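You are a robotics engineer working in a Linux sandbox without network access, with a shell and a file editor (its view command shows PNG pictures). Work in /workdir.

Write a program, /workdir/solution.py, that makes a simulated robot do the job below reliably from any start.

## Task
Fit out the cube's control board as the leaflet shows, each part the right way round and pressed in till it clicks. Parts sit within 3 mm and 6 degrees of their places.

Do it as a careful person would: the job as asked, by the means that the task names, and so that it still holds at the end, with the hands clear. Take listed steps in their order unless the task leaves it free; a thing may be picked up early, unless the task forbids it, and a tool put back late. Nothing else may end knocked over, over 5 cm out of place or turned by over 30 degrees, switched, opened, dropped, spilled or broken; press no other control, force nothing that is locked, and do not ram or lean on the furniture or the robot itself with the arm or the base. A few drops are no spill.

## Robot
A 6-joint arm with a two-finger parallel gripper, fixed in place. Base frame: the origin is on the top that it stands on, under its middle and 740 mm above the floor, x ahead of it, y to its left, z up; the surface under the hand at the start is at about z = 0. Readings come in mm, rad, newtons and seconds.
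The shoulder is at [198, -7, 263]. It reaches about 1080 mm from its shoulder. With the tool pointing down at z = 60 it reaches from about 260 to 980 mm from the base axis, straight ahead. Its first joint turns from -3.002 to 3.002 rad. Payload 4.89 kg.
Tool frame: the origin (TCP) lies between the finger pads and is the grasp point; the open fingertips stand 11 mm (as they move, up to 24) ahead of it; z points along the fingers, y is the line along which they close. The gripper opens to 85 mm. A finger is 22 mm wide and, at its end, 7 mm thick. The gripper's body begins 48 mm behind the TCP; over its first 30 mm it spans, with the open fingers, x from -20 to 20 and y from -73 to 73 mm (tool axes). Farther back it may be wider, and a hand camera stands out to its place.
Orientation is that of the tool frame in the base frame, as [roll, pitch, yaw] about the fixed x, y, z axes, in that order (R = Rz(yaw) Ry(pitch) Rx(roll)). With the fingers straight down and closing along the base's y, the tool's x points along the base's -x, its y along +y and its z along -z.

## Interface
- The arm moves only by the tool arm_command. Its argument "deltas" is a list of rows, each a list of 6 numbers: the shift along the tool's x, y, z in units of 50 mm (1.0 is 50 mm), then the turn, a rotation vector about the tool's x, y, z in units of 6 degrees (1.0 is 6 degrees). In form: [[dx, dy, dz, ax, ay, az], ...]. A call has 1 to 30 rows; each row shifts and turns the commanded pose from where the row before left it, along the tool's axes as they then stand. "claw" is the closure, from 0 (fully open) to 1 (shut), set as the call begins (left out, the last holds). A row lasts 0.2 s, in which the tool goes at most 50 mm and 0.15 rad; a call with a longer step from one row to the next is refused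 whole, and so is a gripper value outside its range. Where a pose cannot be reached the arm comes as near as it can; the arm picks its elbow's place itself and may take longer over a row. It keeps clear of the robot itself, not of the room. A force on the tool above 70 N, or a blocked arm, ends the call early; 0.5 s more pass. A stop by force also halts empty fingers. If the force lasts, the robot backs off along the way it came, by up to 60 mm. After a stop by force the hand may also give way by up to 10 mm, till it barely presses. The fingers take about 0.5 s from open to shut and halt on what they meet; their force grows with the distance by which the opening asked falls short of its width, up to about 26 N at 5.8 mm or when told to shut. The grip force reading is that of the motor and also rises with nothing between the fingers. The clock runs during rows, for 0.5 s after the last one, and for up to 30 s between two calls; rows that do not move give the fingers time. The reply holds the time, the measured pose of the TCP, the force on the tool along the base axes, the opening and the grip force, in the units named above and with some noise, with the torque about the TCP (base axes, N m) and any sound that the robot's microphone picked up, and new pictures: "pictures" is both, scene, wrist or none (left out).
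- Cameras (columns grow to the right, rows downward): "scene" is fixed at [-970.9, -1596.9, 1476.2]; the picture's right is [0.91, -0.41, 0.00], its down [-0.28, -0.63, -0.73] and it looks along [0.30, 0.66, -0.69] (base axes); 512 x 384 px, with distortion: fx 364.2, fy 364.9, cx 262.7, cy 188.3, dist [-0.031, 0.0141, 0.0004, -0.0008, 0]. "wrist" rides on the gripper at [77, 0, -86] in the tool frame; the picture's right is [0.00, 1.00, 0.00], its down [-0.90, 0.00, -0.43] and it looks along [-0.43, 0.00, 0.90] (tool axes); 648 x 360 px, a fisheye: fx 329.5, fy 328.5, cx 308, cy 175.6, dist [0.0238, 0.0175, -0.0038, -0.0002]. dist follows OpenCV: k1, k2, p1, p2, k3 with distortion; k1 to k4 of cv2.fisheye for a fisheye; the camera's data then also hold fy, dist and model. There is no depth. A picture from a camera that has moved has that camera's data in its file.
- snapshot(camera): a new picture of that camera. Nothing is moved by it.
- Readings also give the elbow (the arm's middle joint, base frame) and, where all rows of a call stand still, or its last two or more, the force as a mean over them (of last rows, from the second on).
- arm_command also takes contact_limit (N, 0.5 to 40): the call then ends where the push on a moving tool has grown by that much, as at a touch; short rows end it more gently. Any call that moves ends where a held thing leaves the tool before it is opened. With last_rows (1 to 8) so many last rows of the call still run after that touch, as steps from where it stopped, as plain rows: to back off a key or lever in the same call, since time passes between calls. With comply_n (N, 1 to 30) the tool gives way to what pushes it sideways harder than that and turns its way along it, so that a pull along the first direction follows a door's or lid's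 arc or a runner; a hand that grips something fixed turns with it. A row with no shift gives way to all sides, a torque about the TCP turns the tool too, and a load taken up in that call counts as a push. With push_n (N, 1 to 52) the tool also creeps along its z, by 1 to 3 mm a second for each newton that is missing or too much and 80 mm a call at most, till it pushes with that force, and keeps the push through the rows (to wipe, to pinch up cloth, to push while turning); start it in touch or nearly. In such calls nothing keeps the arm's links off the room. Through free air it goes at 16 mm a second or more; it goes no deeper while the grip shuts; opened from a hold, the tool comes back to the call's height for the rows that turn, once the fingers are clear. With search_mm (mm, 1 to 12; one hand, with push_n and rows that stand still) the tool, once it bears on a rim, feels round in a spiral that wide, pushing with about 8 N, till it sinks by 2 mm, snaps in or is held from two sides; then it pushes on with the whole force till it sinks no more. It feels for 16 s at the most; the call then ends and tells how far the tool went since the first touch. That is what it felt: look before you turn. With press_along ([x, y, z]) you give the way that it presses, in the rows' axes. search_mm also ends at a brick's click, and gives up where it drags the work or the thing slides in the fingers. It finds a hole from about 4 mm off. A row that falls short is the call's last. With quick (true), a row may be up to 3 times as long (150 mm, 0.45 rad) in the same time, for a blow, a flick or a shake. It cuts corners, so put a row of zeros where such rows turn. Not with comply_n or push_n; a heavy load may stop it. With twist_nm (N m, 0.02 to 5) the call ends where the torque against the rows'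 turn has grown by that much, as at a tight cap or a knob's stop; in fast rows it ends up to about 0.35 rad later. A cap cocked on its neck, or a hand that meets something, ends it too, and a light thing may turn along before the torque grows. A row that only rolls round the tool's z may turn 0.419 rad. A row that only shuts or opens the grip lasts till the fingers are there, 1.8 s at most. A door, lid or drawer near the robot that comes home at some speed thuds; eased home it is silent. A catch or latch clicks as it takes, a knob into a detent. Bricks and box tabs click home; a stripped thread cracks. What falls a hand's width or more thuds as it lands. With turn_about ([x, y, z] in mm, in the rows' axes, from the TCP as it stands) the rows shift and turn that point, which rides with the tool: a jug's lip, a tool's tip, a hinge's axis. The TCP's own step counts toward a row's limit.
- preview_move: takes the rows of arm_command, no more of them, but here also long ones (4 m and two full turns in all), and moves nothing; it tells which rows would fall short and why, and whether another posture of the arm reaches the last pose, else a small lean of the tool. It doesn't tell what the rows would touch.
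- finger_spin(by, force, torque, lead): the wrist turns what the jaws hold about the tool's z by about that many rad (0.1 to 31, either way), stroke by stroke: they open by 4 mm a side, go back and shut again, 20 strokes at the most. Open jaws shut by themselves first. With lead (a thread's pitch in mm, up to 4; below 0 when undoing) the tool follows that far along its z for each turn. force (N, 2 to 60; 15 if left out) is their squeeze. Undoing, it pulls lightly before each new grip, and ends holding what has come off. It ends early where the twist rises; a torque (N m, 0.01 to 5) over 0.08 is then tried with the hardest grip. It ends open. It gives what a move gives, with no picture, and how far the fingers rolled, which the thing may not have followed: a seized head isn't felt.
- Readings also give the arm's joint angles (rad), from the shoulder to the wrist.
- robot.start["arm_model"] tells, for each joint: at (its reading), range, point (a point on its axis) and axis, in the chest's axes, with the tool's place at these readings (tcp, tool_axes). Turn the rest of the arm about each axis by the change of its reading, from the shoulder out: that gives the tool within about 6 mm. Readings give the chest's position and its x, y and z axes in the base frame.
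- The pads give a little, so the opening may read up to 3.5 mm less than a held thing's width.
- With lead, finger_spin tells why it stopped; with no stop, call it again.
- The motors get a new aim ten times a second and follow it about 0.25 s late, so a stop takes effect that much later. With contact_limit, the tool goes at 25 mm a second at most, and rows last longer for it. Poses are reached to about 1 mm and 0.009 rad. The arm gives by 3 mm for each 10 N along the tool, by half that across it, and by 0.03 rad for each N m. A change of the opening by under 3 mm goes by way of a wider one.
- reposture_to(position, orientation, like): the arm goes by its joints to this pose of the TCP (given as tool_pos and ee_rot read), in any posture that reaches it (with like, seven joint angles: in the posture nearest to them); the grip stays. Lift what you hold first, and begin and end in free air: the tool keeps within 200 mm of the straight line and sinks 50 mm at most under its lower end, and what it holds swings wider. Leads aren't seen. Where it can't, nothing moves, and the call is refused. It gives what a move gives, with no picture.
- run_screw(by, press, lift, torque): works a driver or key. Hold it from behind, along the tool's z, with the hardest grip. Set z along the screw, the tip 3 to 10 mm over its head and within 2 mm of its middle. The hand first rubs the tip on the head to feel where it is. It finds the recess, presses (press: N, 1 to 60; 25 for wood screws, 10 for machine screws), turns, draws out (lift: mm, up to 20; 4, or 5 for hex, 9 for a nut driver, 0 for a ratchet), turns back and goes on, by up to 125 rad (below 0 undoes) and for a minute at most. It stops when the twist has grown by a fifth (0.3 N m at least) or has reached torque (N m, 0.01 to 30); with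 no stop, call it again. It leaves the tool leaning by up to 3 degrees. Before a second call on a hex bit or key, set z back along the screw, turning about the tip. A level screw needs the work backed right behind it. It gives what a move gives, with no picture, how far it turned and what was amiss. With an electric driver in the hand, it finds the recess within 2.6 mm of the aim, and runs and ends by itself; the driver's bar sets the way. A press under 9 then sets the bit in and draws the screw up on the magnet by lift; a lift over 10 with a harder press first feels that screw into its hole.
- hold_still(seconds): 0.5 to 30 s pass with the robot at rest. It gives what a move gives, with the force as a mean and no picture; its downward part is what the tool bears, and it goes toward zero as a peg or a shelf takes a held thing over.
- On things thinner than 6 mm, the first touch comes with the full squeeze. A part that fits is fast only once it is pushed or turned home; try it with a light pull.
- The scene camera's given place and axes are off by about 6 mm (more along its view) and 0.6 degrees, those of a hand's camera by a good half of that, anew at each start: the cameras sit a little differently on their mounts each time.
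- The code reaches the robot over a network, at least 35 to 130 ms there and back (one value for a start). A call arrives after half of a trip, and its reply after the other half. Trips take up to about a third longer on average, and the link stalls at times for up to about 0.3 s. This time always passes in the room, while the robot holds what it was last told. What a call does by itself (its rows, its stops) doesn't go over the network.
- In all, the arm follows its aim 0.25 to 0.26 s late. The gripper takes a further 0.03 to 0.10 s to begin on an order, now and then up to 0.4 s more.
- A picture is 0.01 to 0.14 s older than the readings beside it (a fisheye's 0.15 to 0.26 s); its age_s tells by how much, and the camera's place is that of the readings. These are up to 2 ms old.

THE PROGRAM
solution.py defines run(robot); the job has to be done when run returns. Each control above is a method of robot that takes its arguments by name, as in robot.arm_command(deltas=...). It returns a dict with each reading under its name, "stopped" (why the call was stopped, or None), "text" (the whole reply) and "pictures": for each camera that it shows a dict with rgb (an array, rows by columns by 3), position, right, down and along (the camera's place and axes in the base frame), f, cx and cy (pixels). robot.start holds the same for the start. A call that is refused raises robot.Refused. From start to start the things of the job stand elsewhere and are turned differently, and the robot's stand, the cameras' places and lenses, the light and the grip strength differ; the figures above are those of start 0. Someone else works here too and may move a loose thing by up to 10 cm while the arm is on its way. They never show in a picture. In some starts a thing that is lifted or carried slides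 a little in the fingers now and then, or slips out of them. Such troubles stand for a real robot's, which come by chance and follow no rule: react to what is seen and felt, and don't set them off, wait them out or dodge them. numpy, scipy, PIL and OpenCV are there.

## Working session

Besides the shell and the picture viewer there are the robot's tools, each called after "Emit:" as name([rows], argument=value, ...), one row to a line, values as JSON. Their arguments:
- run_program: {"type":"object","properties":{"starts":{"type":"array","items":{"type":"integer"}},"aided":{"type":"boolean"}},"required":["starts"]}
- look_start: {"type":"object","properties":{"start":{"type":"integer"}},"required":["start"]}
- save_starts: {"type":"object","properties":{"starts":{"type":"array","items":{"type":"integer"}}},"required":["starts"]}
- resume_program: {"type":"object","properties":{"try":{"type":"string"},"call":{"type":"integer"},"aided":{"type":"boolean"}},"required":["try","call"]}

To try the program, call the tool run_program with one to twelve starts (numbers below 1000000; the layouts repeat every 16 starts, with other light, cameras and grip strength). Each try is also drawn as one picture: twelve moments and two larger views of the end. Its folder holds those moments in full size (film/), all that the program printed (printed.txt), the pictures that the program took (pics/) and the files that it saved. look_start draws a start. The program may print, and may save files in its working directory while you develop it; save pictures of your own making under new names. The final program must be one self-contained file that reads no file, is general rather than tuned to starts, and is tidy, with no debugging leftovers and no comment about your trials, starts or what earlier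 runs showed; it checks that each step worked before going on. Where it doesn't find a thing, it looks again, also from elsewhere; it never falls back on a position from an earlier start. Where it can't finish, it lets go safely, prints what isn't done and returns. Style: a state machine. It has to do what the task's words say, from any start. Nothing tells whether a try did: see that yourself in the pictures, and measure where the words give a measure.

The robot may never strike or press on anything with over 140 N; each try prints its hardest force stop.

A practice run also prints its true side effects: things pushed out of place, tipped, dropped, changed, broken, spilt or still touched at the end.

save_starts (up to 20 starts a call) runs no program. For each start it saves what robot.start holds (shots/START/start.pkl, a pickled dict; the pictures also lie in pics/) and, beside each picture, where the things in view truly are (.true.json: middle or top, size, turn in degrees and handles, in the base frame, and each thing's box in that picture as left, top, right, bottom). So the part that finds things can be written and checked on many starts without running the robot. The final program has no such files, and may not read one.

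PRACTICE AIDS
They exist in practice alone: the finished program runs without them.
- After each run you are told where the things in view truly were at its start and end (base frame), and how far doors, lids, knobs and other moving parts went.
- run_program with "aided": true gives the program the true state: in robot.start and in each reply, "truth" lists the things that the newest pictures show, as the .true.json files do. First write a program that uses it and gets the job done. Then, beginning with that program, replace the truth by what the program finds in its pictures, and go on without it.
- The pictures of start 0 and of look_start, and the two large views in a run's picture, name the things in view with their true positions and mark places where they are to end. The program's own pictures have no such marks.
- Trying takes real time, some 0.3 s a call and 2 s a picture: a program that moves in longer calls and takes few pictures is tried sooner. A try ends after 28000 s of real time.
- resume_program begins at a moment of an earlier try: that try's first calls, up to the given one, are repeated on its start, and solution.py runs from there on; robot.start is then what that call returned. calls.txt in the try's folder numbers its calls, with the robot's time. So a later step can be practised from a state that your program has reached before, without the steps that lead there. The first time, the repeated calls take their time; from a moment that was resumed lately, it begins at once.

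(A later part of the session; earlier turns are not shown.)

```bash
cd /workdir && cat src/90_job.py
```

```text
# ----------------------------------------------------------------------------- the state machine

STIFFNESS = 2.7  # N for each mm that the arm gives
MOST_SETBACKS = 16  # for one place


class Job:
    """Each state is a method that does one step, checks it and returns the next state."""

    def __init__(self, robot):
        self.arm, self.scene = Arm(robot), Scene()
        self.random = np.random.default_rng(0)
        self.overviews, self.close_ups, self.trail, self.leads = [], [], [], []
        self.setbacks, self.tight = Counter(), TIGHT
        self.cells = self.unseen = self.place = self.part = self.plan = self.held = None
        self.to_socket, self.inspections, self.doubted = False, 0, []

    def run(self):
        state = self.orient
        while state:
            try:
                state = state()
            except (Setback, self.arm.robot.Refused) as setback:
                print(f'{state.__name__}: {setback}')
                self.setbacks[self.place] += 1
                state = self.recover if self.setbacks[self.place] < MOST_SETBACKS + 5 else self.finish

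    # ---- moves that several states use

    def room(self):
        return Room(self.scene, self.arm.joints, self.part, self.tight)

    def hand(self, opening=None):
        """The outline of the hand, at its widest on the way to this opening, and of what it holds."""
        outline = hand_outline(min(round(max(self.arm.opening, opening or 0)), 85))
        return outline if self.held is None else np.vstack([outline, apply(self.held, self.part.kind.points)])

    def view(self, tools, costs):
        """Takes a picture from the best of these poses."""
        opening = 85 if self.held is None else None
        route = self.room().route_to_best(tools, costs, self.hand(opening))
        if route is None:
            raise Setback('there is no free way to a place to look from')
        self.arm.move(route, opening=opening, look=True)
        return self.arm.picture

    def view_of(self, point, radius, distance, earlier=()):
        return self.view(*self.room().close_views(point, radius, distance, earlier))

    def approach(self, access, opening=None, look=True):
        """Goes through free air to where an access begins."""
        route = self.room().route(joints_for(shifted(*access.way[0]) @ access.tool, access.flip), self.hand(opening), self.held is not None)
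        if route is None:
            raise Setback('there is no free way')
        self.arm.move(route, opening=opening, look=look)
        if self.arm.joints[4] * access.flip < 0:
            raise Setback('the wrist is bent the wrong way')

    def descend(self, access, tool, height):
        """Follows an access, ready to stop at a touch, till this high above the tool pose."""
        for shift in [*access.way[1:-2], height * UP]:
            self.trail.append(self.arm.tool)
            if self.arm.move([shifted(*shift) @ tool], step=5, limit=6):
                raise Setback('the hand met something on its way down')

    def withdraw(self, look=False):
        """Goes straight up, and back into free air the way that the hand came."""
        trail, self.trail = self.trail[::-1], []
        rise = (trail[0] - self.arm.tool)[2, 3] if trail else CLEAR_HEIGHT - apply(self.arm.tool, self.hand())[:, 2].min()
        if trail or look or rise > 3:
            self.arm.move([shifted(z=max(rise, 0)) @ self.arm.tool] + trail, step=20, look=look)

    def lose_part(self, point):
        """Forgets where the part was, and marks the table round the point where it was last as worth a look."""
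        self.scene.loose = [part for part in self.scene.loose if part is not self.part]
        self.held, self.leads, self.close_ups = None, [point * (1, 1, 0) + 15 * UP] * 3, []
        self.unseen = np.maximum(self.unseen, 4 * np.exp(-(length(self.cells[:, :2] - point[:2]) / 150) ** 2))

    def leave_part(self):
        """Notes the part as lying loose about where the hand has left it."""
        self.part.doubt, self.part.area, self.close_ups = 3, np.inf, []
        self.scene.loose = [part for part in self.scene.loose if part is not self.part] + [self.part]

    def again(self, state, cost=.5):
        """The state, unless the place has had too many tries."""
        self.setbacks[self.place] += cost
        return state if self.setbacks[self.place] < MOST_SETBACKS else self.choose

    def overview(self):
        """Takes a picture of as much of the unseen table as can be had; None if there is nothing left to see."""
        def share_seen(picture):
            return scene.in_sight(picture, self.cells) * np.clip((680 - length(self.cells - picture.eye)) / 200, 0, .9)

        scene, arm, tools = self.scene, self.arm, []
        for cell in self.random.choice(self.cells, 1200, p=self.unseen / self.unseen.sum()):
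            slant = twisted((0, 0, 0), (*self.random.normal(0, .35, 2), 0)) @ turned('z', self.random.uniform(0, 360))
            tools.append(shifted(*cell) @ slant @ POINTING_DOWN @ turned('y', 18) @ shifted(*-CAMERA[:3, 3]))
            tools[-1][:3, 3] += self.random.uniform(250, 520) * slant[:3, 2]
        room, tools = self.room(), np.array(tools)
        free = np.min([room.pose_costs(tools, flip, 85, -8) for flip in FLIPS], 0) < 4
        tools = tools[free & (apply_each(tools, hand_outline(85))[..., 2].min(1) > room.floor)][:120]
        gains = np.array([self.unseen @ share_seen(Picture(arm.picture.data, arm.lens, tool, posture_for(tool), 85)) for tool in tools])
        if gains.max(initial=0) < 1.5:
            return None
        picture = self.view(tools, 15 * (1 - gains / gains.max()))
        self.unseen *= 1 - share_seen(picture)
        return picture

    def take_in(self, picture, lost=None):
        recheck_parts(self.scene, picture, self.part)
        spot_parts(self.scene, picture, lost)

    def follow_board(self):
        """Brings the board's pose up to date from the latest picture or, if it has been moved, from a wider view."""
        def in_hand():
            return self.part if self.held is None else Part(self.part.kind, self.arm.tool @ self.held)

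        scene, views = self.scene, []
        board = track_board(scene, self.arm.picture, scene.board, in_hand())
        while board is None and len(views) < 3:
            views.append(self.view_of(scene.board[:3, 3], 100, 260, views))
            board = track_board(scene, views[-1], find_board(views[-1])[0], in_hand(), rough=True)
        if board is None:
            raise Setback('the board is not to be seen')
        before, scene.board = scene.board, board
        if length((board - before)[:3, 3]) > 4:
            scene.loose = [part for part in scene.loose if part is self.part or not scene.on_board(part.middle, 5)]

    # ---- the states

    def orient(self):
        """Finds the table, and with it the wall, in the fixed camera's picture."""
        robot, scene = self.arm.robot, self.scene
        reply = robot.snapshot(camera='scene') if self.setbacks else robot.start
        scene.table = find_table(reply['pictures']['scene'])
        if scene.table is None:
            raise Setback('the table is not to be seen')
        cells = square(scene.table[:3, 3], 720, 20, 8).reshape(-1, 3)
        self.cells = cells[scene.on_table(cells, 20)]
        self.unseen = np.where(scene.on_table(self.cells, 90), 1, .3)
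        return self.survey

    def survey(self):
        """Looks over the table from high up till the board and the leaflet are known."""
        scene, picture = self.scene, self.overview()
        if picture is None or len(self.overviews) > 20:
            self.unseen[:] = 1
            raise Setback('the board or the leaflet is not to be seen')
        self.overviews.append((picture, *find_board(picture)))
        pictures, boards, scores = zip(*self.overviews)
        if self.unseen.mean() > .16 and len(pictures) < 6 or max(scores) < .5:
            return self.survey
        scene.board, scene.leaflet = boards[np.argmax(scores)], find_leaflet(scene, pictures)
        return self.survey if scene.leaflet is None else self.calibrate

    def calibrate(self):
        """Looks at the board from four sides to learn how the camera sits, then takes stock of the table."""
        scene, pictures = self.scene, []
        for x, y in ((-50, 10), (50, -10), (-50, -10), (50, 10)):
            pictures.append(self.view_of(apply(scene.board, (x, y, BOARD_TOP)), 60, 185, pictures))
        board = calibrate_lens(scene, pictures)
        if board is None:
            scene.board = find_board(pictures[-1])[0]
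            raise Setback('the views of the board do not agree')
        overviews = [picture for picture, _, _ in self.overviews]
        scene.board, leaflet, holder = board, find_leaflet(scene, overviews + pictures), find_holder(scene, overviews)
        if leaflet is not None:
            scene.leaflet = leaflet
        if holder is not None:
            pictures.append(self.view_of(holder[:3, 3], 50, 250))
            scene.holder = fit_holder(holder, pictures[-1])
        for picture in overviews + pictures:
            self.take_in(picture)
        return self.choose

    def choose(self):
        """Takes the next place of the leaflet's order, and a part for it."""
        def drawback(part):
            return (30 * self.setbacks[part] + 200 * max(.45 - part.quality, 0)
                    - scene.room_round(part) - 90 * scene.on_board(part.middle))

        scene, self.part = self.scene, None
        self.place = next((place for place in PLACES if place not in scene.filled and self.setbacks[place] < MOST_SETBACKS), None)
        if self.place is None:
            return self.inspect
        parts = [part for part in scene.loose if part.kind is self.place.kind]
        if self.leads or not parts:
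            return self.search
        self.part, self.close_ups = min(parts, key=drawback), []
        return self.look

    def search(self):
        """Looks for a part of the wanted kind: first where one was lost, then wherever the table is least known."""
        kind, known = self.place.kind, list(self.scene.loose)
        if self.leads:
            lead = self.leads.pop()
            picture = self.view_of(lead, 50, 240, self.close_ups)
            self.close_ups.append(picture)
            if self.scene.on_board(lead, 20):
                self.follow_board()
        else:
            picture = self.overview()
        if picture is None or self.unseen.mean() < .01 and not self.leads:
            self.unseen[:], self.leads = 1, [apply(self.scene.board, (x, 0, BOARD_TOP)) for x in (-70, 70, -70, 70)]
            self.scene.false_leads.clear()
            self.setbacks[self.place] += 3
        if picture is None:
            raise Setback(f'no {kind.name} is to be seen')
        self.take_in(picture, kind)
        if any(part.kind is kind and all(length(part.middle - other.middle) > 8 for other in known) for part in self.scene.loose):
            self.leads = []
        return self.choose

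    def look(self):
        """Sees from close by how the part lies; from three sides, unless it lies free on the table and all went well so far."""
        scene, part = self.scene, self.part
        self.close_ups.append(self.view_of(part.middle, part.kind.shape.radius, 175, self.close_ups))
        if scene.on_board(part.middle, 20):
            self.follow_board()
        wanted = 3 if not self.locate() else 2 if self.setbacks[part] else 1
        if len(self.close_ups) < wanted:
            return self.look
        place = scene.socket_holding(part)
        if place and not part.jammed:
            self.place = place
            scene.loose.remove(part)
            return self.press
        return self.make_plan

    def locate(self):
        """Fits the part to its close-ups and tells whether it lies free; one that isn't there is forgotten."""
        scene, part, self.close_ups = self.scene, self.part, self.close_ups[-4:]
        found, picture = locate_part(scene, part, self.close_ups), self.close_ups[-1]
        if found.quality > min(.05 * len(self.close_ups), .15) - .02:
            part.pose, part.doubt, part.quality, part.area = found.pose, found.doubt, found.quality, found.area
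        elif part.quality < .3:
            scene.loose.remove(part)
            scene.false_leads.append(part.middle)
        else:
            self.lose_part(part.middle)
        self.take_in(picture)
        if part not in scene.loose:
            raise Setback(f'the {part.kind.name} is not where it was seen')
        return scene.lies_free(found, part)

    def make_plan(self):
        self.plan, self.to_socket = plan_transfer(self.room(), self.part, self.place)
        return self.nudge if self.plan is NO_PLAN or self.setbacks[self.part] % 4 == 3 else self.pick

    def nudge(self):
        """Pushes a part that can't be grasped to where the fingers have room."""
        arm, part = self.arm, self.part
        access, push = plan_nudge(self.room(), part, self.random)
        if access is NO_ACCESS:
            self.setbacks[self.place] += 2
            raise Setback(f'the {part.kind.name} cannot be reached where it lies')
        self.setbacks[part] = 0
        self.approach(access, 0, look=False)
        self.descend(access, access.tool, 0)
        arm.move([shifted(*push) @ access.tool], step=2, limit=2.5)
        part.pose = shifted(*(arm.tool - access.tool)[:2, 3] * .8) @ part.pose
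        self.leave_part()
        arm.move([access.tool], step=8)
        self.withdraw()
        return self.again(self.look, 1)

    def pick(self):
        arm, part, grasp, access = self.arm, self.part, self.plan.grasp, self.plan.pick
        self.approach(access, access.opening)
        planned = part.pose
        if not still_there(self.scene, part, arm.picture, 4):
            self.close_ups = []
            return self.again(self.look)
        self.close_ups.append(arm.picture)
        self.locate()
        if not same_pose(part.kind, part.pose, planned, 2, 5):
            return self.again(self.make_plan)
        tool = part.pose @ inverse(planned) @ access.tool
        self.descend(access, tool, 4)
        if grasp.height or apply(part.pose, part.kind.points)[:, 2].min() > 1:
            arm.move([tool], step=1.2, limit=3)
        else:
            arm.move([shifted(z=-2) @ tool], step=.6, limit=2)
            arm.shift(UP * (max(arm.force[2], 0) / STIFFNESS + .4))
        if abs(arm.tool - tool)[2, 3] > 2:
            raise Setback('the fingers did not get down beside the part')
        arm.move([], opening=0)
        if not -3.5 < arm.opening - grasp.width < 1.8:
            raise Setback('the fingers did not close on the part')
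        self.scene.loose.remove(part)
        self.held, part.jammed, arm.latched = between_pads(part.kind, inverse(arm.tool) @ part.pose), False, False
        self.withdraw()
        self.check_hold()
        return self.carry if self.to_socket else self.set_down

    def check_hold(self):
        if self.arm.opening < self.plan.grasp.width - 3.5:
            raise Setback('the part has left the fingers')

    def grasp_now(self):
        return self.plan.grasp._replace(tool=inverse(self.held))

    def carry(self):
        """Brings the part over its socket, and sees whether the board and the part are still where they were."""
        scene, kind, steady = self.scene, self.part.kind, False
        for _ in range(4):
            planned = scene.seated_pose(self.place)
            self.approach(self.plan.drop)
            self.check_hold()
            picture, slide = self.arm.picture, slide_in_hand(kind, self.held, self.arm.picture)
            self.held = self.held @ shifted(z=-slide)
            if slide > 5:
                raise Setback('the part has slid too far in the fingers')
            if not steady:
                self.follow_board()
            steady = same_pose(kind, planned, scene.seated_pose(self.place), 4, 3)
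            if steady and picture is self.arm.picture:
                return self.insert
            self.plan = self.plan._replace(drop=socket_site(self.room(), self.place).access(self.plan.grasp, self.plan.drop.flip))
            if self.plan.drop is NO_ACCESS:
                break
        raise Setback('the socket cannot be reached with the part held like this')

    def insert(self):
        """Feels for the socket's mouth with light strokes, each where it is likeliest to be, and pushes the part in."""
        arm, kind, access = self.arm, self.part.kind, self.plan.drop
        rim = shifted(z=kind.travel) @ self.scene.seated_pose(self.place)
        at_rim = min((rim @ turn @ inverse(self.held) for turn in kind.turns), key=lambda tool: angle_between(tool, access.tool))
        self.descend(access, at_rim, 4)
        offsets, force = square((0, 0), 2.5, .25, 0).reshape(-1, 3), 12 if kind.stiff else 8
        belief, fits = (1 + length(offsets) ** 2) ** -2, np.exp(-(cdist(offsets, offsets) / .7) ** 2)
        for stroke in range(8):
            aim = shifted(*offsets[(fits @ belief).argmax()]) @ at_rim
            arm.move([shifted(z=1.5) @ aim, shifted(z=1 - kind.travel - force / STIFFNESS) @ aim], step=1, limit=force)
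            depth = (at_rim - arm.tool)[2, 3]
            if arm.latched or depth > max(3.5 - .6 * stroke, 1.7):
                return self.release
            belief *= 1 - .9 * np.exp(-(length((offsets - (arm.tool - at_rim)[:3, 3])[:, :2]) / .7) ** 2)
            arm.shift(UP * (max(depth, 0) + 1.5 + arm.force[2] / STIFFNESS))
        raise Setback(f'the {kind.name} does not enter its socket')

    def let_go(self, opening):
        """Takes the load off the fingers and opens them."""
        arm = self.arm
        if arm.force[2] > 4:
            arm.shift(UP * (arm.force[2] - 2.5) / STIFFNESS)
        self.part.pose, self.held = arm.tool @ self.held, None
        arm.move([], opening=opening)

    def release(self):
        self.let_go(self.plan.drop.opening)
        self.withdraw(look=not self.arm.latched)
        if not self.arm.latched and not stands_in_socket(self.scene, self.place, self.arm.picture):
            raise Setback(f'the {self.part.kind.name} does not stand in its socket')
        return self.tick_off if self.arm.latched else self.press

    def set_down(self):
        """Lays the part on the table, where it can be grasped anew."""
        arm, part, access = self.arm, self.part, self.plan.drop
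        if self.to_socket:
            access = plan_set_down(self.room(), part.kind, self.grasp_now())
        if access is NO_ACCESS:
            raise Setback('there is no spot to lay the part on')
        self.to_socket = True
        self.approach(access, look=False)
        self.descend(access, access.tool, 8)
        arm.move([shifted(z=-5) @ access.tool], step=.6, limit=2)
        self.let_go(access.opening)
        self.leave_part()
        self.withdraw()
        return self.again(self.look)

    def press(self):
        """Feels that the part is in its socket, and presses it home with the shut fingertips, no harder than it takes."""
        arm, kind, access = self.arm, self.place.kind, plan_press(self.room(), self.place)
        if access is NO_ACCESS:
            raise Setback('there is no room to press the part home')
        self.approach(access, 0, look=False)
        self.part.jammed, arm.latched = True, False
        self.descend(access, access.tool, kind.travel + 1)
        for force in (4, 36, 40, 40) if kind.stiff else (3, 12, 20, 30):
            arm.move([shifted(z=-force / STIFFNESS - 2) @ access.tool], step=1.2, limit=force)
            height = (arm.tool - access.tool)[2, 3]
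            if arm.latched or not -2.5 < height < kind.travel - .5:
                break
        self.withdraw()
        if not arm.latched and not -2.5 < height < .7:
            raise Setback(f'the {kind.name} does not click home')
        return self.tick_off

    def tick_off(self):
        self.scene.filled.add(self.place)
        print(f'The {self.place.kind.name} is in.')
        return self.choose

    def recover(self):
        """Gets the hand empty and into free air, and keeps track of the part."""
        arm, scene = self.arm, self.scene
        self.setbacks[self.part] += self.part is not None
        if arm.fell_short:
            self.tight = min(self.tight + 4, ROOMY)
        if self.held is not None:
            arm.move([])
            if arm.latched:
                return self.release
            if arm.opening < 3:
                self.lose_part((arm.tool @ self.held)[:3, 3])
        elif arm.shut and arm.opening > 3:
            arm.move([], opening=arm.opening + 6)
        elif self.part and self.part not in scene.loose and not self.leads:
            self.leave_part()
        self.withdraw()
        if self.held is not None:
            return self.set_down
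        if scene.table is None:
            return self.orient
        return self.survey if scene.leaflet is None else self.choose if arm.lens.any() else self.calibrate

    def inspect(self):
        """Looks over the board once more; a part that may have come loose is pressed again."""
        scene, pictures = self.scene, []
        self.inspections += 1
        if self.inspections == 1:
            for x in (-60, 60, -60, 60):
                pictures.append(self.view_of(apply(scene.board, (x, 0, BOARD_TOP)), 70, 230, pictures))
                self.follow_board()
            for place in scene.filled:
                corners = apply(scene.seated_pose(place), place.kind.shape.corners)
                verdicts = [stands_in_socket(scene, place, picture) for picture in pictures if picture.shows(corners).all()]
                if verdicts and not any(verdicts) or self.arm.clicks < len(scene.filled):
                    self.doubted.append(place)
        if not self.doubted:
            return self.finish
        self.place = self.doubted.pop()
        self.part = Part(self.place.kind, scene.seated_pose(self.place))
        scene.filled.remove(self.place)
        return self.press

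    def finish(self):
        """Lets go of whatever is still held, lifts the hand clear and tells what isn't done."""
        arm = self.arm
        try:
            if self.held is not None:
                arm.shift(-UP * (apply(arm.tool, self.hand())[:, 2].min() + 3), step=3, limit=3)
                self.let_go(arm.opening + 8)
            self.withdraw()
        except (Setback, arm.robot.Refused) as setback:
            print(f'finish: {setback}')
        left = [place.kind.name for place in PLACES if place not in self.scene.filled]
        print('Not fitted: ' + ', '.join(left) if left else 'The board is fitted out.')


def run(robot):
    Job(robot).run()
```

```bash
cd /workdir && cat src/60_room.py src/70_grasps.py src/80_arm.py
```

```text
# ------------------------------------------------------------------------------- keeping clear

CLEAR_HEIGHT, ABOVE_LEAFLET = 52., 290.
TIGHT, ROOMY = 7., 24.  # the least and the wanted room between the arm and itself, the leaflet or the wall
FLIPS = (1, -1)
Access = namedtuple('Access', 'cost tool flip opening way')  # way: shifts of the tool, from free air down to none
NO_ACCESS = Access(np.inf, None, None, None, None)


def hand_directions(leans, step):
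    """Tool orientations all round the vertical, upright and leaning to all sides."""
    tilts = [np.eye(4)] + [turned('z', side) @ turned('x', lean) @ turned('z', -side) for lean in leans for side in range(0, 360, 45)]
    return np.array([tilt @ turned('z', yaw) @ POINTING_DOWN for tilt in tilts for yaw in range(0, 360, step)])


class Room:
    """The free space in a scene, and the ways through it for an arm that now has these joint angles."""

    def __init__(self, scene, joints, without=None, tight=TIGHT):
        self.scene, self.joints, self.tight = scene, joints, tight
        self.floor = ABOVE_LEAFLET if scene.leaflet is None else CLEAR_HEIGHT
        self.things = [thing for thing in scene.things(without) if thing[0] not in (BOARD, LEAFLET)]
        if scene.board is not None:
            self.things += [(Shape(*BOARD.solids[:2]), scene.board, 0)]
            self.things += [(place.kind.socket, scene.socket_pose(place), 0) for place in PLACES]
        self.middles = np.reshape([apply(pose, shape.middle) for shape, pose, _ in self.things], (-1, 3))
        self.radii = np.array([shape.radius + doubt for shape, _, doubt in self.things])

    def arm_gaps(self, joints, hand):
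        """For each posture, the least room to the robot itself, the table, the leaflet and the wall."""
        centres, hand = link_centres(joints), apply_each(tool_pose(joints), hand)
        points, radii = np.hstack([centres, hand]), np.r_[LINK_RADII, np.zeros(hand.shape[1])]
        gaps = TABLE_SIZE[1] / 2 - 10 - apply(inverse(self.scene.table), points)[..., 1]
        if self.scene.leaflet is not None:
            gaps = np.minimum(gaps, LEAFLET.gaps(apply(inverse(self.scene.leaflet), points)) - 3)
        return np.min([self_gaps(joints, hand), (gaps - radii).min(1), (centres[..., 2] - LINK_RADII).min(1) - 25], 0)

    def things_gap(self, points, radii, reach=5.):
        """The least room between balls and the things on the table, as far as it is less than reach."""
        low = points[:, 2] - radii < CLEAR_HEIGHT
        points, radii, least = points[low], radii[low], reach
        near = cdist(self.middles, points) < self.radii[:, None] + radii + reach
        for index in np.flatnonzero(near.any(1)):
            (shape, pose, doubt), these = self.things[index], near[index]
            least = min(least, (shape.gaps(apply(inverse(pose), points[these])) - radii[these]).min() - doubt)
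        return least

    def pose_costs(self, tools, flip, opening, slack=0.):
        """How awkward each tool pose is for the arm; infinite where it can't be taken."""
        joints, costs = joints_for(tools, flip), np.full(tools.shape[:-2], np.inf)
        usable = within_range(joints)
        if usable.any():
            joints = joints[usable]
            gaps = slack + np.concatenate([self.arm_gaps(joints[i:i + 200], hand_outline(opening)) for i in range(0, len(joints), 200)])
            spare = np.minimum(joints - JOINT_LOW, JOINT_HIGH - joints).min(1)
            costs[usable] = (np.where(gaps < self.tight, np.inf, (np.maximum(ROOMY - gaps, 0) / 6) ** 2) + np.maximum(1 - spare / .08, 0)
                             + (lean_of(tools[usable]) / 42) ** 2 + .3 * (flip < 0) + (flip * self.joints[4] < 0))
        return costs

    def access(self, tool, flip, width, plays, level, load=None, straight=3.):
        """How the hand gets to a pose by a thing of this width that rests on this level, opened by one of plays."""
        points, radii = hand_balls(width)
        points = apply(tool, points)
        if (points[:, 2] - radii).min() < -.3:
            return NO_ACCESS
        free = abs(points[:, 2] - level - 1) > 1.4
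        shut_gap, options = self.things_gap(points[free], radii[free]), []
        for play in plays if shut_gap > 1 else ():
            points, radii = hand_balls(min(width + play, 85))
            points = apply(tool, points)
            free = abs(points[:, 2] - level - 1) > 1.4
            gap = min(shut_gap, self.things_gap(points[free], radii[free]))
            if gap > 1:
                options.append(((1.6 / gap) ** 2 + .6 * (plays[0] / play - 1), min(width + play, 85)))
            if gap == shut_gap:
                break
        if not options:
            return NO_ACCESS
        cost, opening = min(options)
        points, radii = hand_balls(opening)
        if load is not None:
            points, radii = np.vstack([points, load]), np.r_[radii, np.zeros(len(load))]
        rise, first = max(CLEAR_HEIGHT - level, 12) * UP, straight * UP
        aside = unit((.2 * unit(tool[:3, 3]) - tool[:3, 2]) * (1, 1, 0))
        for out in (0, 45, 100):
            way = [rise + out * aside, first + out * aside, first, 0 * UP] if out else [rise, first, 0 * UP]
            tools = np.array([shifted(*shift) @ tool for a, b in zip(way, way[1:]) for shift in np.linspace(a, b, 4)])
            awkward = self.pose_costs(tools, flip, opening).max()
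            if awkward < np.inf and (not out or min(self.things_gap(apply(pose, points), radii) for pose in tools[1:-4]) > .8):
                return Access(cost + awkward + out / 50, tool, flip, opening, way)
        return NO_ACCESS

    def stretch(self, start, end, hand):
        """The tool poses of a direct move between two postures, or None if it isn't free."""
        count = int(max(length(np.subtract(*tool_pose([start, end])[:, :3, 3])) / 40, abs(end - start).sum() / .14)) + 2
        postures = np.linspace(start, end, count)
        options = [postures]
        if start[4] * end[4] > 0:
            tools = tool_pose(postures)
            tools[:, :3, 3] = np.linspace(tools[0, :3, 3], tools[-1, :3, 3], count)
            level = joints_for(tools, np.sign(start[4]))
            if within_range(level[1:-1]).all() and abs(np.diff(level, axis=0)).max() < .25:
                options.insert(0, level)
        elif not np.allclose(np.delete(start, 4), np.delete(end, 4)):
            return None
        for postures in options:
            tools, gaps = tool_pose(postures), self.arm_gaps(postures, hand)
            heights = apply_each(tools, hand)[..., 2].min(1)
            if gaps.min() > min(ROOMY, gaps[0], gaps[-1]) - 1 and heights.min() > min(self.floor, heights[0], heights[-1]) - 4:
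                return list(tools)

    def stopovers(self, start, goal):
        """Postures to go by: above both ends, nearer to the open table, and those where the wrist can bend over."""
        hub = (SHOULDER + 480 * unit((apply(self.scene.table, (0, -100, 0)) - SHOULDER) * (1, 1, 0))) * (1, 1, 0)
        for joints in (start, goal):
            tool, flip = tool_pose(joints), np.sign(joints[4])
            for share, rise in ((0, 20), (0, 70), (0, 150), (0, 290), (.3, 15), (.4, 110), (1, 50), (1, 260)):
                pose = shifted(*share * (hub - tool[:3, 3]) * (1, 1, 0) + rise * UP) @ tool
                yield joints_for(pose, flip)
                yield np.r_[joints_for(shifted(*pose[:3, 3]) @ POINTING_DOWN, flip)[:5], joints[5]]
            for swing in (0, -.4, .4):
                base = joints_for(shifted(*hub) @ POINTING_DOWN, 1)[0] + swing
                yield np.array([base, 0, 1.9, 1.9 - np.pi / 2, .5 * flip, (start[5] + goal[5]) / 2])

    def elbow_room(self, points):
        """How far points on the table are from the things, the leaflet, the robot's stand and the table's edge."""
        scene = self.scene
        edge = (TABLE_SIZE / 2 - abs(apply(inverse(scene.table), points)[..., :2])).min(-1)
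        tall = np.minimum(STAND.gaps(points + 70 * UP), LEAFLET.gaps(apply(inverse(scene.leaflet), points)))
        return np.min([edge / 2, tall / 2] + [shape.gaps(apply(inverse(pose), points)) for shape, pose, _ in self.things], 0)

    def clutter_between(self, places):
        """For each two places, how much of the straight way between them doesn't lead over bare table."""
        cells = square(self.scene.table[:3, 3], 750, 10, 5)
        cluttered, ways = self.elbow_room(cells) < 22, np.linspace(places[:, None], places, 40)
        column, row, _ = np.moveaxis(np.clip((ways - cells[0, 0]) / 10 + .5, 0, len(cells) - 1).astype(int), -1, 0)
        return cluttered[row, column].mean(0) * length(places[:, None] - places)

    def bypasses(self, joints):
        """Postures like this one over the bare table round it."""
        tool = tool_pose(joints)
        tools = np.array([shifted(*far * turned('z', side)[:3, 0]) @ tool for far in (70, 130, 230) for side in range(0, 360, 30)])
        return joints_for(tools[self.elbow_room(tools[:, :3, 3] * (1, 1, 0)) > 25], np.sign(joints[4]))

    def route(self, goal, hand, laden=False):
        """The tool poses of the shortest free way to a posture, or None. A load is kept over bare table where that can be."""
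        stops = [*self.stopovers(self.joints, goal), *(self.bypasses(goal) if laden else ())]
        stops = np.array([joints for joints in stops if within_range(joints)] + [goal])
        stops = stops[(self.arm_gaps(stops, hand) > ROOMY - 6) & (apply_each(tool_pose(stops), hand)[..., 2].min(1) > self.floor - 3)]
        nodes = np.vstack([self.joints, goal, stops])
        places, ways = tool_pose(nodes)[:, :3, 3], {}
        efforts = cdist(nodes, nodes, 'cityblock') + cdist(places, places) / 300 + .1 + (self.clutter_between(places) / 30 if laden else 0)
        queue = [(0, 0, 0, 0)]
        while queue and 1 not in ways:
            _, spent, node, before = heapq.heappop(queue)
            tools = None if node in ways else self.stretch(nodes[before], nodes[node], hand)
            if tools:
                ways[node] = ways[before] + tools[1:] if node else []
                for other in set(range(len(nodes))) - set(ways):
                    total = spent + efforts[node, other]
                    heapq.heappush(queue, (total + min(efforts[other] + efforts[1]), total, other, node))
        return ways.get(1)

    def route_to_best(self, tools, costs, hand):
        """The way to the cheapest of these tool poses that can be reached, or None."""
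        costs = np.where(apply_each(tools, hand)[..., 2].min(1) < self.floor, np.inf, costs)
        tools, costs = tools[costs < np.inf], costs[costs < np.inf]
        joints = np.vstack([joints_for(tools, flip) for flip in FLIPS])
        costs = np.concatenate([costs + self.pose_costs(tools, flip, 85, -8) for flip in FLIPS])
        costs += np.nan_to_num(abs(joints - self.joints).sum(1)) / 8
        for index in np.argsort(costs)[:6]:
            route = self.route(joints[index], hand) if costs[index] < np.inf else None
            if route:
                return route

    def close_views(self, point, radius, distance, earlier=()):
        """Tool poses that show what is round a point from a slant, with costs; best from other sides than earlier."""
        sight = turned('y', -30)[:3, 2]
        tools = np.vstack([shifted(*point) @ hand_directions((20, 40, 60), 20) @ shifted(*-CAMERA[:3, 3] - far * distance * sight)
                           for far in (1, 1.25, 1.6)])
        lines = (tools @ CAMERA)[:, :3, 3] - point
        ways = lines / length(lines)[:, None]
        costs = 4 * (length(lines) / distance - 1) + ((np.degrees(np.arcsin(ways[:, 2])) - 56) / 20) ** 2
        for picture in earlier:
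            costs += 3 * np.exp(-(length(ways - unit(picture.eye - point)) / .5) ** 2)
        shares = np.linspace(.1, .9, 12)
        passed = point + lines[:, None] * shares[:, None]
        hidden = np.minimum(STAND.gaps(passed), LEAFLET.gaps(apply(inverse(self.scene.leaflet), passed))) / (radius * (1 - shares) + 3)
        return tools, np.where((hidden.min(1) < .1) | (ways[:, 2] < .45), np.inf, costs + 8 * np.maximum(1 - hidden.min(1), 0))


# ------------------------------------------------------------------------------ choosing grasps

Grasp = namedtuple('Grasp', 'cost tool width height')  # tool: in the part's frame; height: of the pads over its rest
Plan = namedtuple('Plan', 'cost grasp pick drop')
NO_PLAN = Plan(np.inf, None, None, None)
PICK_PLAYS, DROP_PLAYS = (14, 8, 5), (7, 4)
PAD_HALF_WIDTH = 11.


@functools.lru_cache(maxsize=None)
def grasps_for(kind, up):
    """The grasps of a part that has this direction of its own upward: a list for each direction of the hand."""
    up, low, high = unit(np.array(up)), kind.shape.low[0], kind.shape.high[0]
    centre, groups = (low + high) / 2, []
    rest = (kind.shape.corners @ up).min()
    top = (kind.shape.corners[0] @ up).max() - rest
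    heights, offsets = np.meshgrid(np.arange(2.5, top - 2, 2) if top > 7.5 else [0.], np.arange(-24, 24.1), indexing='ij')
    for axis, side, lean in itertools.product((0, 1), (1, -1), range(-60, 61, 5)):
        closing = side * np.eye(3)[axis]
        if abs(closing @ up) > (.1 if kind.body.round and abs(up[2]) < .5 else .75):
            continue
        half = (high - low) / 2 * (UP if kind.body.round else 1 - abs(closing))
        face = surface_points(Solid(None, False, -half, half), 1.)
        normal = unit(up - closing * (closing @ up))
        across = np.cross(normal, closing)
        axes = np.c_[across, closing, -normal] @ turned('y', lean)[:3, :3]
        width = round(high[axis] - low[axis], 1)
        dip = PAD_HALF_WIDTH * abs(axes[:, 0] @ up) + (width / 2 + 11) * abs(closing @ up)
        tips = ((rest + heights + dip - centre @ up) / (normal @ up))[..., None] * normal + offsets[..., None] * across
        on_pad = (face - tips[..., None, :]) @ axes
        inside = np.minimum(PAD_HALF_WIDTH - abs(on_pad[..., 0]), -on_pad[..., 2])
        bite, shares = inside.max(-1), (inside > 0) / np.maximum((inside > 0).sum(-1, keepdims=True), 1)
        middle = shares @ face
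        spread = shares @ np.square(face).sum(1) - np.square(middle).sum(-1)
        costs = 9 / np.maximum(bite, .1) ** 2 + 6 / (spread + .1) + (length((middle + centre)[..., :2]) / (2 + length(half[:2]) / 4)) ** 2
        costs += np.where(bite > 2.4, .5 / (1 + heights) + (offsets / 30) ** 2, np.inf)
        group = []
        for i, best in enumerate(costs.argmin(1)):
            for j in best + np.array((0, -2, 2, -4, 4) if top <= 7.5 else (0, -3, 3, -7, 7)):
                if 0 <= j < costs.shape[1] and costs[i, j] < 6:
                    tool = shifted(*centre + tips[i, j] - fingertip(width) * axes[:, 2])
                    tool[:3, :3] = axes
                    group.append(Grasp(costs[i, j], tool, width, heights[i, j]))
        if group:
            groups.append(sorted(group, key=lambda grasp: grasp.cost))
    return groups


def grasps_at(kind, pose):
    return grasps_for(kind, tuple(pose[2, :3].round(2)))


class Site:
    """The poses that a part may have at one spot, each with its cost, and how the hand gets at them."""

    def __init__(self, room, kind, poses, plays, extras=0., straight=4.):
        self.room, self.kind, self.poses, self.plays, self.straight = room, kind, np.array(poses), plays, straight
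        self.extras = extras + np.zeros(len(poses))
        self.estimates, self.accesses = {}, {}

    def estimate(self, groups, flip):
        """Roughly the least cost for each pose and each direction of the hand."""
        if (id(groups), flip) not in self.estimates:
            tools = self.poses[:, None] @ np.array([group[0].tool for group in groups])
            width = min(group[0].width for group in groups)
            self.estimates[id(groups), flip] = self.room.pose_costs(tools, flip, width, 8) + self.extras[:, None]
        return self.estimates[id(groups), flip]

    def access(self, grasp, flip, estimates=None):
        if (id(grasp), flip) not in self.accesses:
            best, load = NO_ACCESS, apply(inverse(grasp.tool), self.kind.points)
            if estimates is None:
                estimates = self.room.pose_costs(self.poses @ grasp.tool, flip, grasp.width) + self.extras
            for index in np.argsort(estimates):
                if estimates[index] + .2 < best.cost:
                    pose = self.poses[index]
                    level = apply(pose, self.kind.shape.corners)[..., 2].min()
                    access = self.room.access(pose @ grasp.tool, flip, grasp.width, self.plays, level, load, self.straight)
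                    best = min(best, access._replace(cost=access.cost + self.extras[index]), key=lambda option: option.cost)
            self.accesses[id(grasp), flip] = best
        return self.accesses[id(grasp), flip]


def lying_site(room, kind, pose):
    turns = kind.turns if kind.body.round and abs(pose[2, 2]) > .99 else kind.turns[:1]
    return Site(room, kind, [pose @ turn for turn in turns[:3]], PICK_PLAYS)


def socket_site(room, place):
    """The part pushed home in its socket or, where the fingers have no room for that, most of the way."""
    kind, seated = place.kind, room.scene.seated_pose(place)
    shorts, extras = ((3,), (0,)) if kind.stiff else ((0, 3), (0, 1.5))
    poses = [shifted(z=short) @ seated @ turn for short in shorts for turn in kind.turns]
    return Site(room, kind, poses, DROP_PLAYS, np.repeat(extras, len(kind.turns)), kind.travel + 2)


def best_transfer(source, target, limit=np.inf):
    """The cheapest plan to take a part from one site to another in one grasp."""
    groups, best, options = grasps_at(source.kind, source.poses[0]), NO_PLAN, []
    for flip in FLIPS if groups else ():
        here, there = source.estimate(groups, flip), target.estimate(groups, flip)
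        options += [(here[:, i].min() + there[:, i].min() + grasp.cost, grasp, flip, here[:, i], there[:, i])
                    for i in np.flatnonzero(here.min(0) + there.min(0) < limit) for grasp in groups[i]]
    for estimate, grasp, flip, here, there in sorted(options, key=lambda option: option[0]):
        if estimate + .4 > min(best.cost, limit):
            break
        known, its = (source, here) if len(source.accesses) > len(target.accesses) else (target, there)
        if estimate - its.min() + known.access(grasp, flip, its).cost < min(best.cost, limit):
            pick, drop = source.access(grasp, flip, here), target.access(grasp, flip, there)
            best = min(best, Plan(grasp.cost + pick.cost + drop.cost, grasp, pick, drop), key=lambda plan: plan.cost)
    return best


def free_spots(room, near, count):
    """Points of the bare table where a part can be set down and taken up again with ease."""
    points = square(room.scene.table[:3, 3], 720, 20, 8).reshape(-1, 3)
    costs = (55 / np.maximum(room.elbow_room(points), 1)) ** 2 + length(points - near) / 600
    costs += ((length(points[:, :2] - SHOULDER[:2]) - 540) / 200) ** 2
    spots = []
    for _ in range(count):
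        spots.append(points[costs.argmin()] * (1, 1, 0))
        costs[length(points - spots[-1]) < 110] = np.inf
    return spots


def lifting_cost(room, kind, pose):
    site = lying_site(room, kind, pose)
    return best_transfer(site, site).cost


def laid_out(spots, rests):
    return [flat_pose(*spot[:2], yaw) @ rest for spot in spots for rest in rests for yaw in range(0, 360, 30)]


def plan_transfer(room, part, place):
    """A plan for the part, and whether it ends in the socket or only where a better grasp can be had."""
    def is_same(rest):
        return any((rest @ turn)[2, :3] @ part.pose[2, :3] > .98 for turn in kind.turns)

    def is_better(rest):
        return rest[2, 2] > part.pose[2, 2] + .3

    kind = part.kind
    source, socket = lying_site(room, kind, part.pose), socket_site(room, place)
    direct = best_transfer(source, socket)
    if direct.cost < 4.5 or lifting_cost(room, kind, part.pose) == np.inf:
        return direct, True
    rests = [rest for rest in kind.rests if not (kind.top_heavy and abs(rest[2, 2]) > .9)]
    rests += [kind.resting(turned('x', 10) @ rest) for rest in rests if .2 < rest[2, 2] < .35]  # from there it settles
    spots, best, least = free_spots(room, (part.middle + socket.poses[0, :3, 3]) / 2, 3), None, direct.cost - 2
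    righted = Site(room, kind, laid_out(spots[:1], [rest for rest in rests if is_better(rest)]), PICK_PLAYS)
    for rest in sorted(rests, key=lambda rest: -rest[2, 2] - .25 * is_same(rest)):
        for pose in laid_out(spots, [rest]):
            stage = lying_site(room, kind, pose)
            onward = min(best_transfer(stage, socket, least - 1).cost, 60 - 10 * rest[2, 2] if is_better(rest) else np.inf)
            if min(onward, least) > 80 and len(righted.poses):
                onward = 80 + best_transfer(stage, righted, least - 81).cost
            plan = best_transfer(source, stage, least - onward) if onward < least else NO_PLAN
            if plan.cost + onward < least:
                best, least = plan, plan.cost + onward
        if least < (16 if is_better(rest) else np.inf):
            break
    return (best, False) if best else (direct, True)


def plan_set_down(room, kind, grasp):
    """The access to a free spot where the held part can be laid down as nearly as possible the way it is held."""
    held = tool_pose(room.joints) @ inverse(grasp.tool)
    rests = [rest @ turn for rest in kind.rests for turn in kind.turns[:2]]
    poses = laid_out(free_spots(room, held[:3, 3], 3), rests)
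    extras = np.array([3. * (kind.top_heavy and abs(pose[2, 2]) > .9) + 1 - pose[2, 2] for pose in poses])
    site = Site(room, kind, poses + [shifted(z=4) @ pose for pose in poses], DROP_PLAYS, np.r_[extras, extras + 3])
    return site.access(grasp, np.sign(room.joints[4]))


def pointing_at(room, point):
    """Poses of the shut hand whose lowest spot is at a point, as (cost, tool, flip), the cheapest first."""
    tools = hand_directions((15, 30, 45, 60), 30)
    corners = apply_each(tools, np.array([(x, y, fingertip(0)) for x in (-PAD_HALF_WIDTH, PAD_HALF_WIDTH) for y in (-7.5, 7.5)]))
    lowest = corners[..., 2:] < corners[..., 2:].min(1, keepdims=True) + .01
    tools[:, :3, 3] = point - (corners * lowest).sum(1) / lowest.sum(1)
    options = []
    for flip in FLIPS:
        travel = np.nan_to_num(abs(joints_for(tools, flip) - room.joints).sum(1)) / 8
        options += zip(room.pose_costs(tools, flip, 0) + travel, tools, [flip] * len(tools))
    return sorted((option for option in options if option[0] < np.inf), key=lambda option: option[0])


def plan_press(room, place):
    """The access for the shut fingertips to the crown of a part in its socket."""
    kind, seated, best = place.kind, room.scene.seated_pose(place), NO_ACCESS
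    crown = apply(seated, kind.crown)
    taller = [solid for solid in kind.shape.solids if solid.high[2] > kind.crown[2] + .5]
    for cost, tool, flip in pointing_at(room, crown):
        if cost < best.cost and not (taller and Shape(*taller).gaps(apply(inverse(seated) @ tool, hand_balls(0)[0])).min() < 1.5):
            access = room.access(tool, flip, 0, (.1,), crown[2])
            best = min(best, access._replace(cost=max(access.cost, cost)), key=lambda option: option.cost)
    return best


def plan_nudge(room, part, random):
    """The access for the shut fingertips beside a part, and the shift that pushes it to where it has more room."""
    points, options = apply(part.pose, part.kind.points), []
    level, top = points[:, 2].min(), points[:, 2].max()
    raised, no_room = points + 2 * UP, np.zeros(len(points))
    least = min(room.things_gap(raised, no_room), 1) - .7
    for side, far in itertools.product(range(0, 360, 20), (10, 18, 30, 60)):
        push = far * turned('z', side)[:3, 0]
        if all(room.things_gap(raised + share * push, no_room) > least for share in np.linspace(0, 1, far // 3)):
            cost = min(lifting_cost(room, part.kind, shifted(*push) @ part.pose) + far / 20, 30 - far / 10)
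            options.append((cost + random.normal(0, .1 * cost), push))
    hand = hand_balls(0)[0]
    for _, push in sorted(options, key=lambda option: option[0])[:25]:
        behind = part.middle + ((points - part.middle) @ unit(push)).min() * unit(push)
        for height in np.arange(level + 2, max(top - 1.5, level + 2.1), 4)[:3]:
            for _, tool, flip in pointing_at(room, behind * (1, 1, 0) + height * UP)[:120]:
                for _ in range(4):
                    gap = min(part.gap(apply(tool, hand) + rise * UP).min() for rise in (0, 5))
                    tool = shifted(*-max(2.5 - gap, 0) * unit(push)) @ tool
                ways = [room.access(shifted(*share * push) @ tool, flip, 0, (.1,), level) for share in (0, .33, .67, 1) if gap > 1.5]
                if ways and max(way.cost for way in ways) < np.inf:
                    return ways[0], push
    return NO_ACCESS, None


# ------------------------------------------------------------------------------ moving the arm

class Setback(Exception):
    """A step didn't have the effect that it should have had."""


class Arm:
    """The robot's controls and its latest readings."""

    def __init__(self, robot):
        self.robot, self.lens, self.shut, self.latched, self.clicks = robot, np.zeros(10), False, False, 0
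        self.read(robot.start)

    def read(self, reply):
        self.tool = shifted(*reply['tool_pos'])
        self.tool[:3, :3] = Rotation.from_euler('xyz', reply['ee_rot']).as_matrix()
        readings = np.delete(reply['joint angles'], 2)
        joints = joints_for(self.tool, np.sign(readings[4]))
        self.joints = joints if abs(joints - readings).max() < .1 else readings
        self.opening, self.force = reply['grip_width'], np.array(reply.get('mean force', reply['ft_force']))
        self.stopped, self.fell_short = reply['stopped'], any(key.startswith('out of reach') for key in reply)
        heard = str(reply.get('heard', ''))
        if 'snap' in heard or 'pop' in heard:
            self.latched = heard.rfind('snap') > heard.rfind('pop')
            self.clicks += heard.count('snap') - heard.count('pop')
        if 'wrist' in reply['pictures']:
            self.picture = Picture(reply['pictures']['wrist'], self.lens, self.tool, self.joints, self.opening)

    def rows_along(self, tools, step):
        rows, here = [], self.tool
        for tool in tools:
            change, here = inverse(here) @ tool, tool
            turn = Rotation.from_matrix(change[:3, :3]).as_rotvec()
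            count = int(max(length(change[:3, 3]) / step, length(turn) / .148)) + 1
            for i in range(count):
                shift = Rotation.from_rotvec(-turn * i / count).apply(change[:3, 3])
                rows.append((np.r_[shift / 50, np.degrees(turn) / 6] / count).tolist())
        return rows

    def move(self, tools, step=48., limit=None, opening=None, look=False):
        """Goes through these poses, step mm to a row. With a limit (N) it stops at a touch, and tells whether it did."""
        tools, options = list(tools), {}
        if limit:
            options['contact_limit'] = float(limit)
        if opening is not None:
            options['claw'], self.shut = float(np.clip(1 - opening / 85, 0, 1)), opening == 0
        while True:
            count = max(n for n in range(min(len(tools), 28) + 1) if len(self.rows_along(tools[:n], step)) <= 28)
            rows, tools = self.rows_along(tools[:max(count, 1)], step)[:28], tools[count:]
            if not tools and (look or not rows):
                rows += [[0.] * 6] * 2
            self.read(self.robot.arm_command(deltas=rows, pictures='wrist' if look and not tools else 'none', **options))
            if self.fell_short or self.stopped and not (limit and 'as much as was asked' in self.stopped):
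                raise Setback(self.stopped or 'the arm fell short of a pose')
            if self.stopped or not tools:
                return bool(self.stopped)

    def shift(self, vector, **options):
        return self.move([shifted(*vector) @ self.tool], **options)
```

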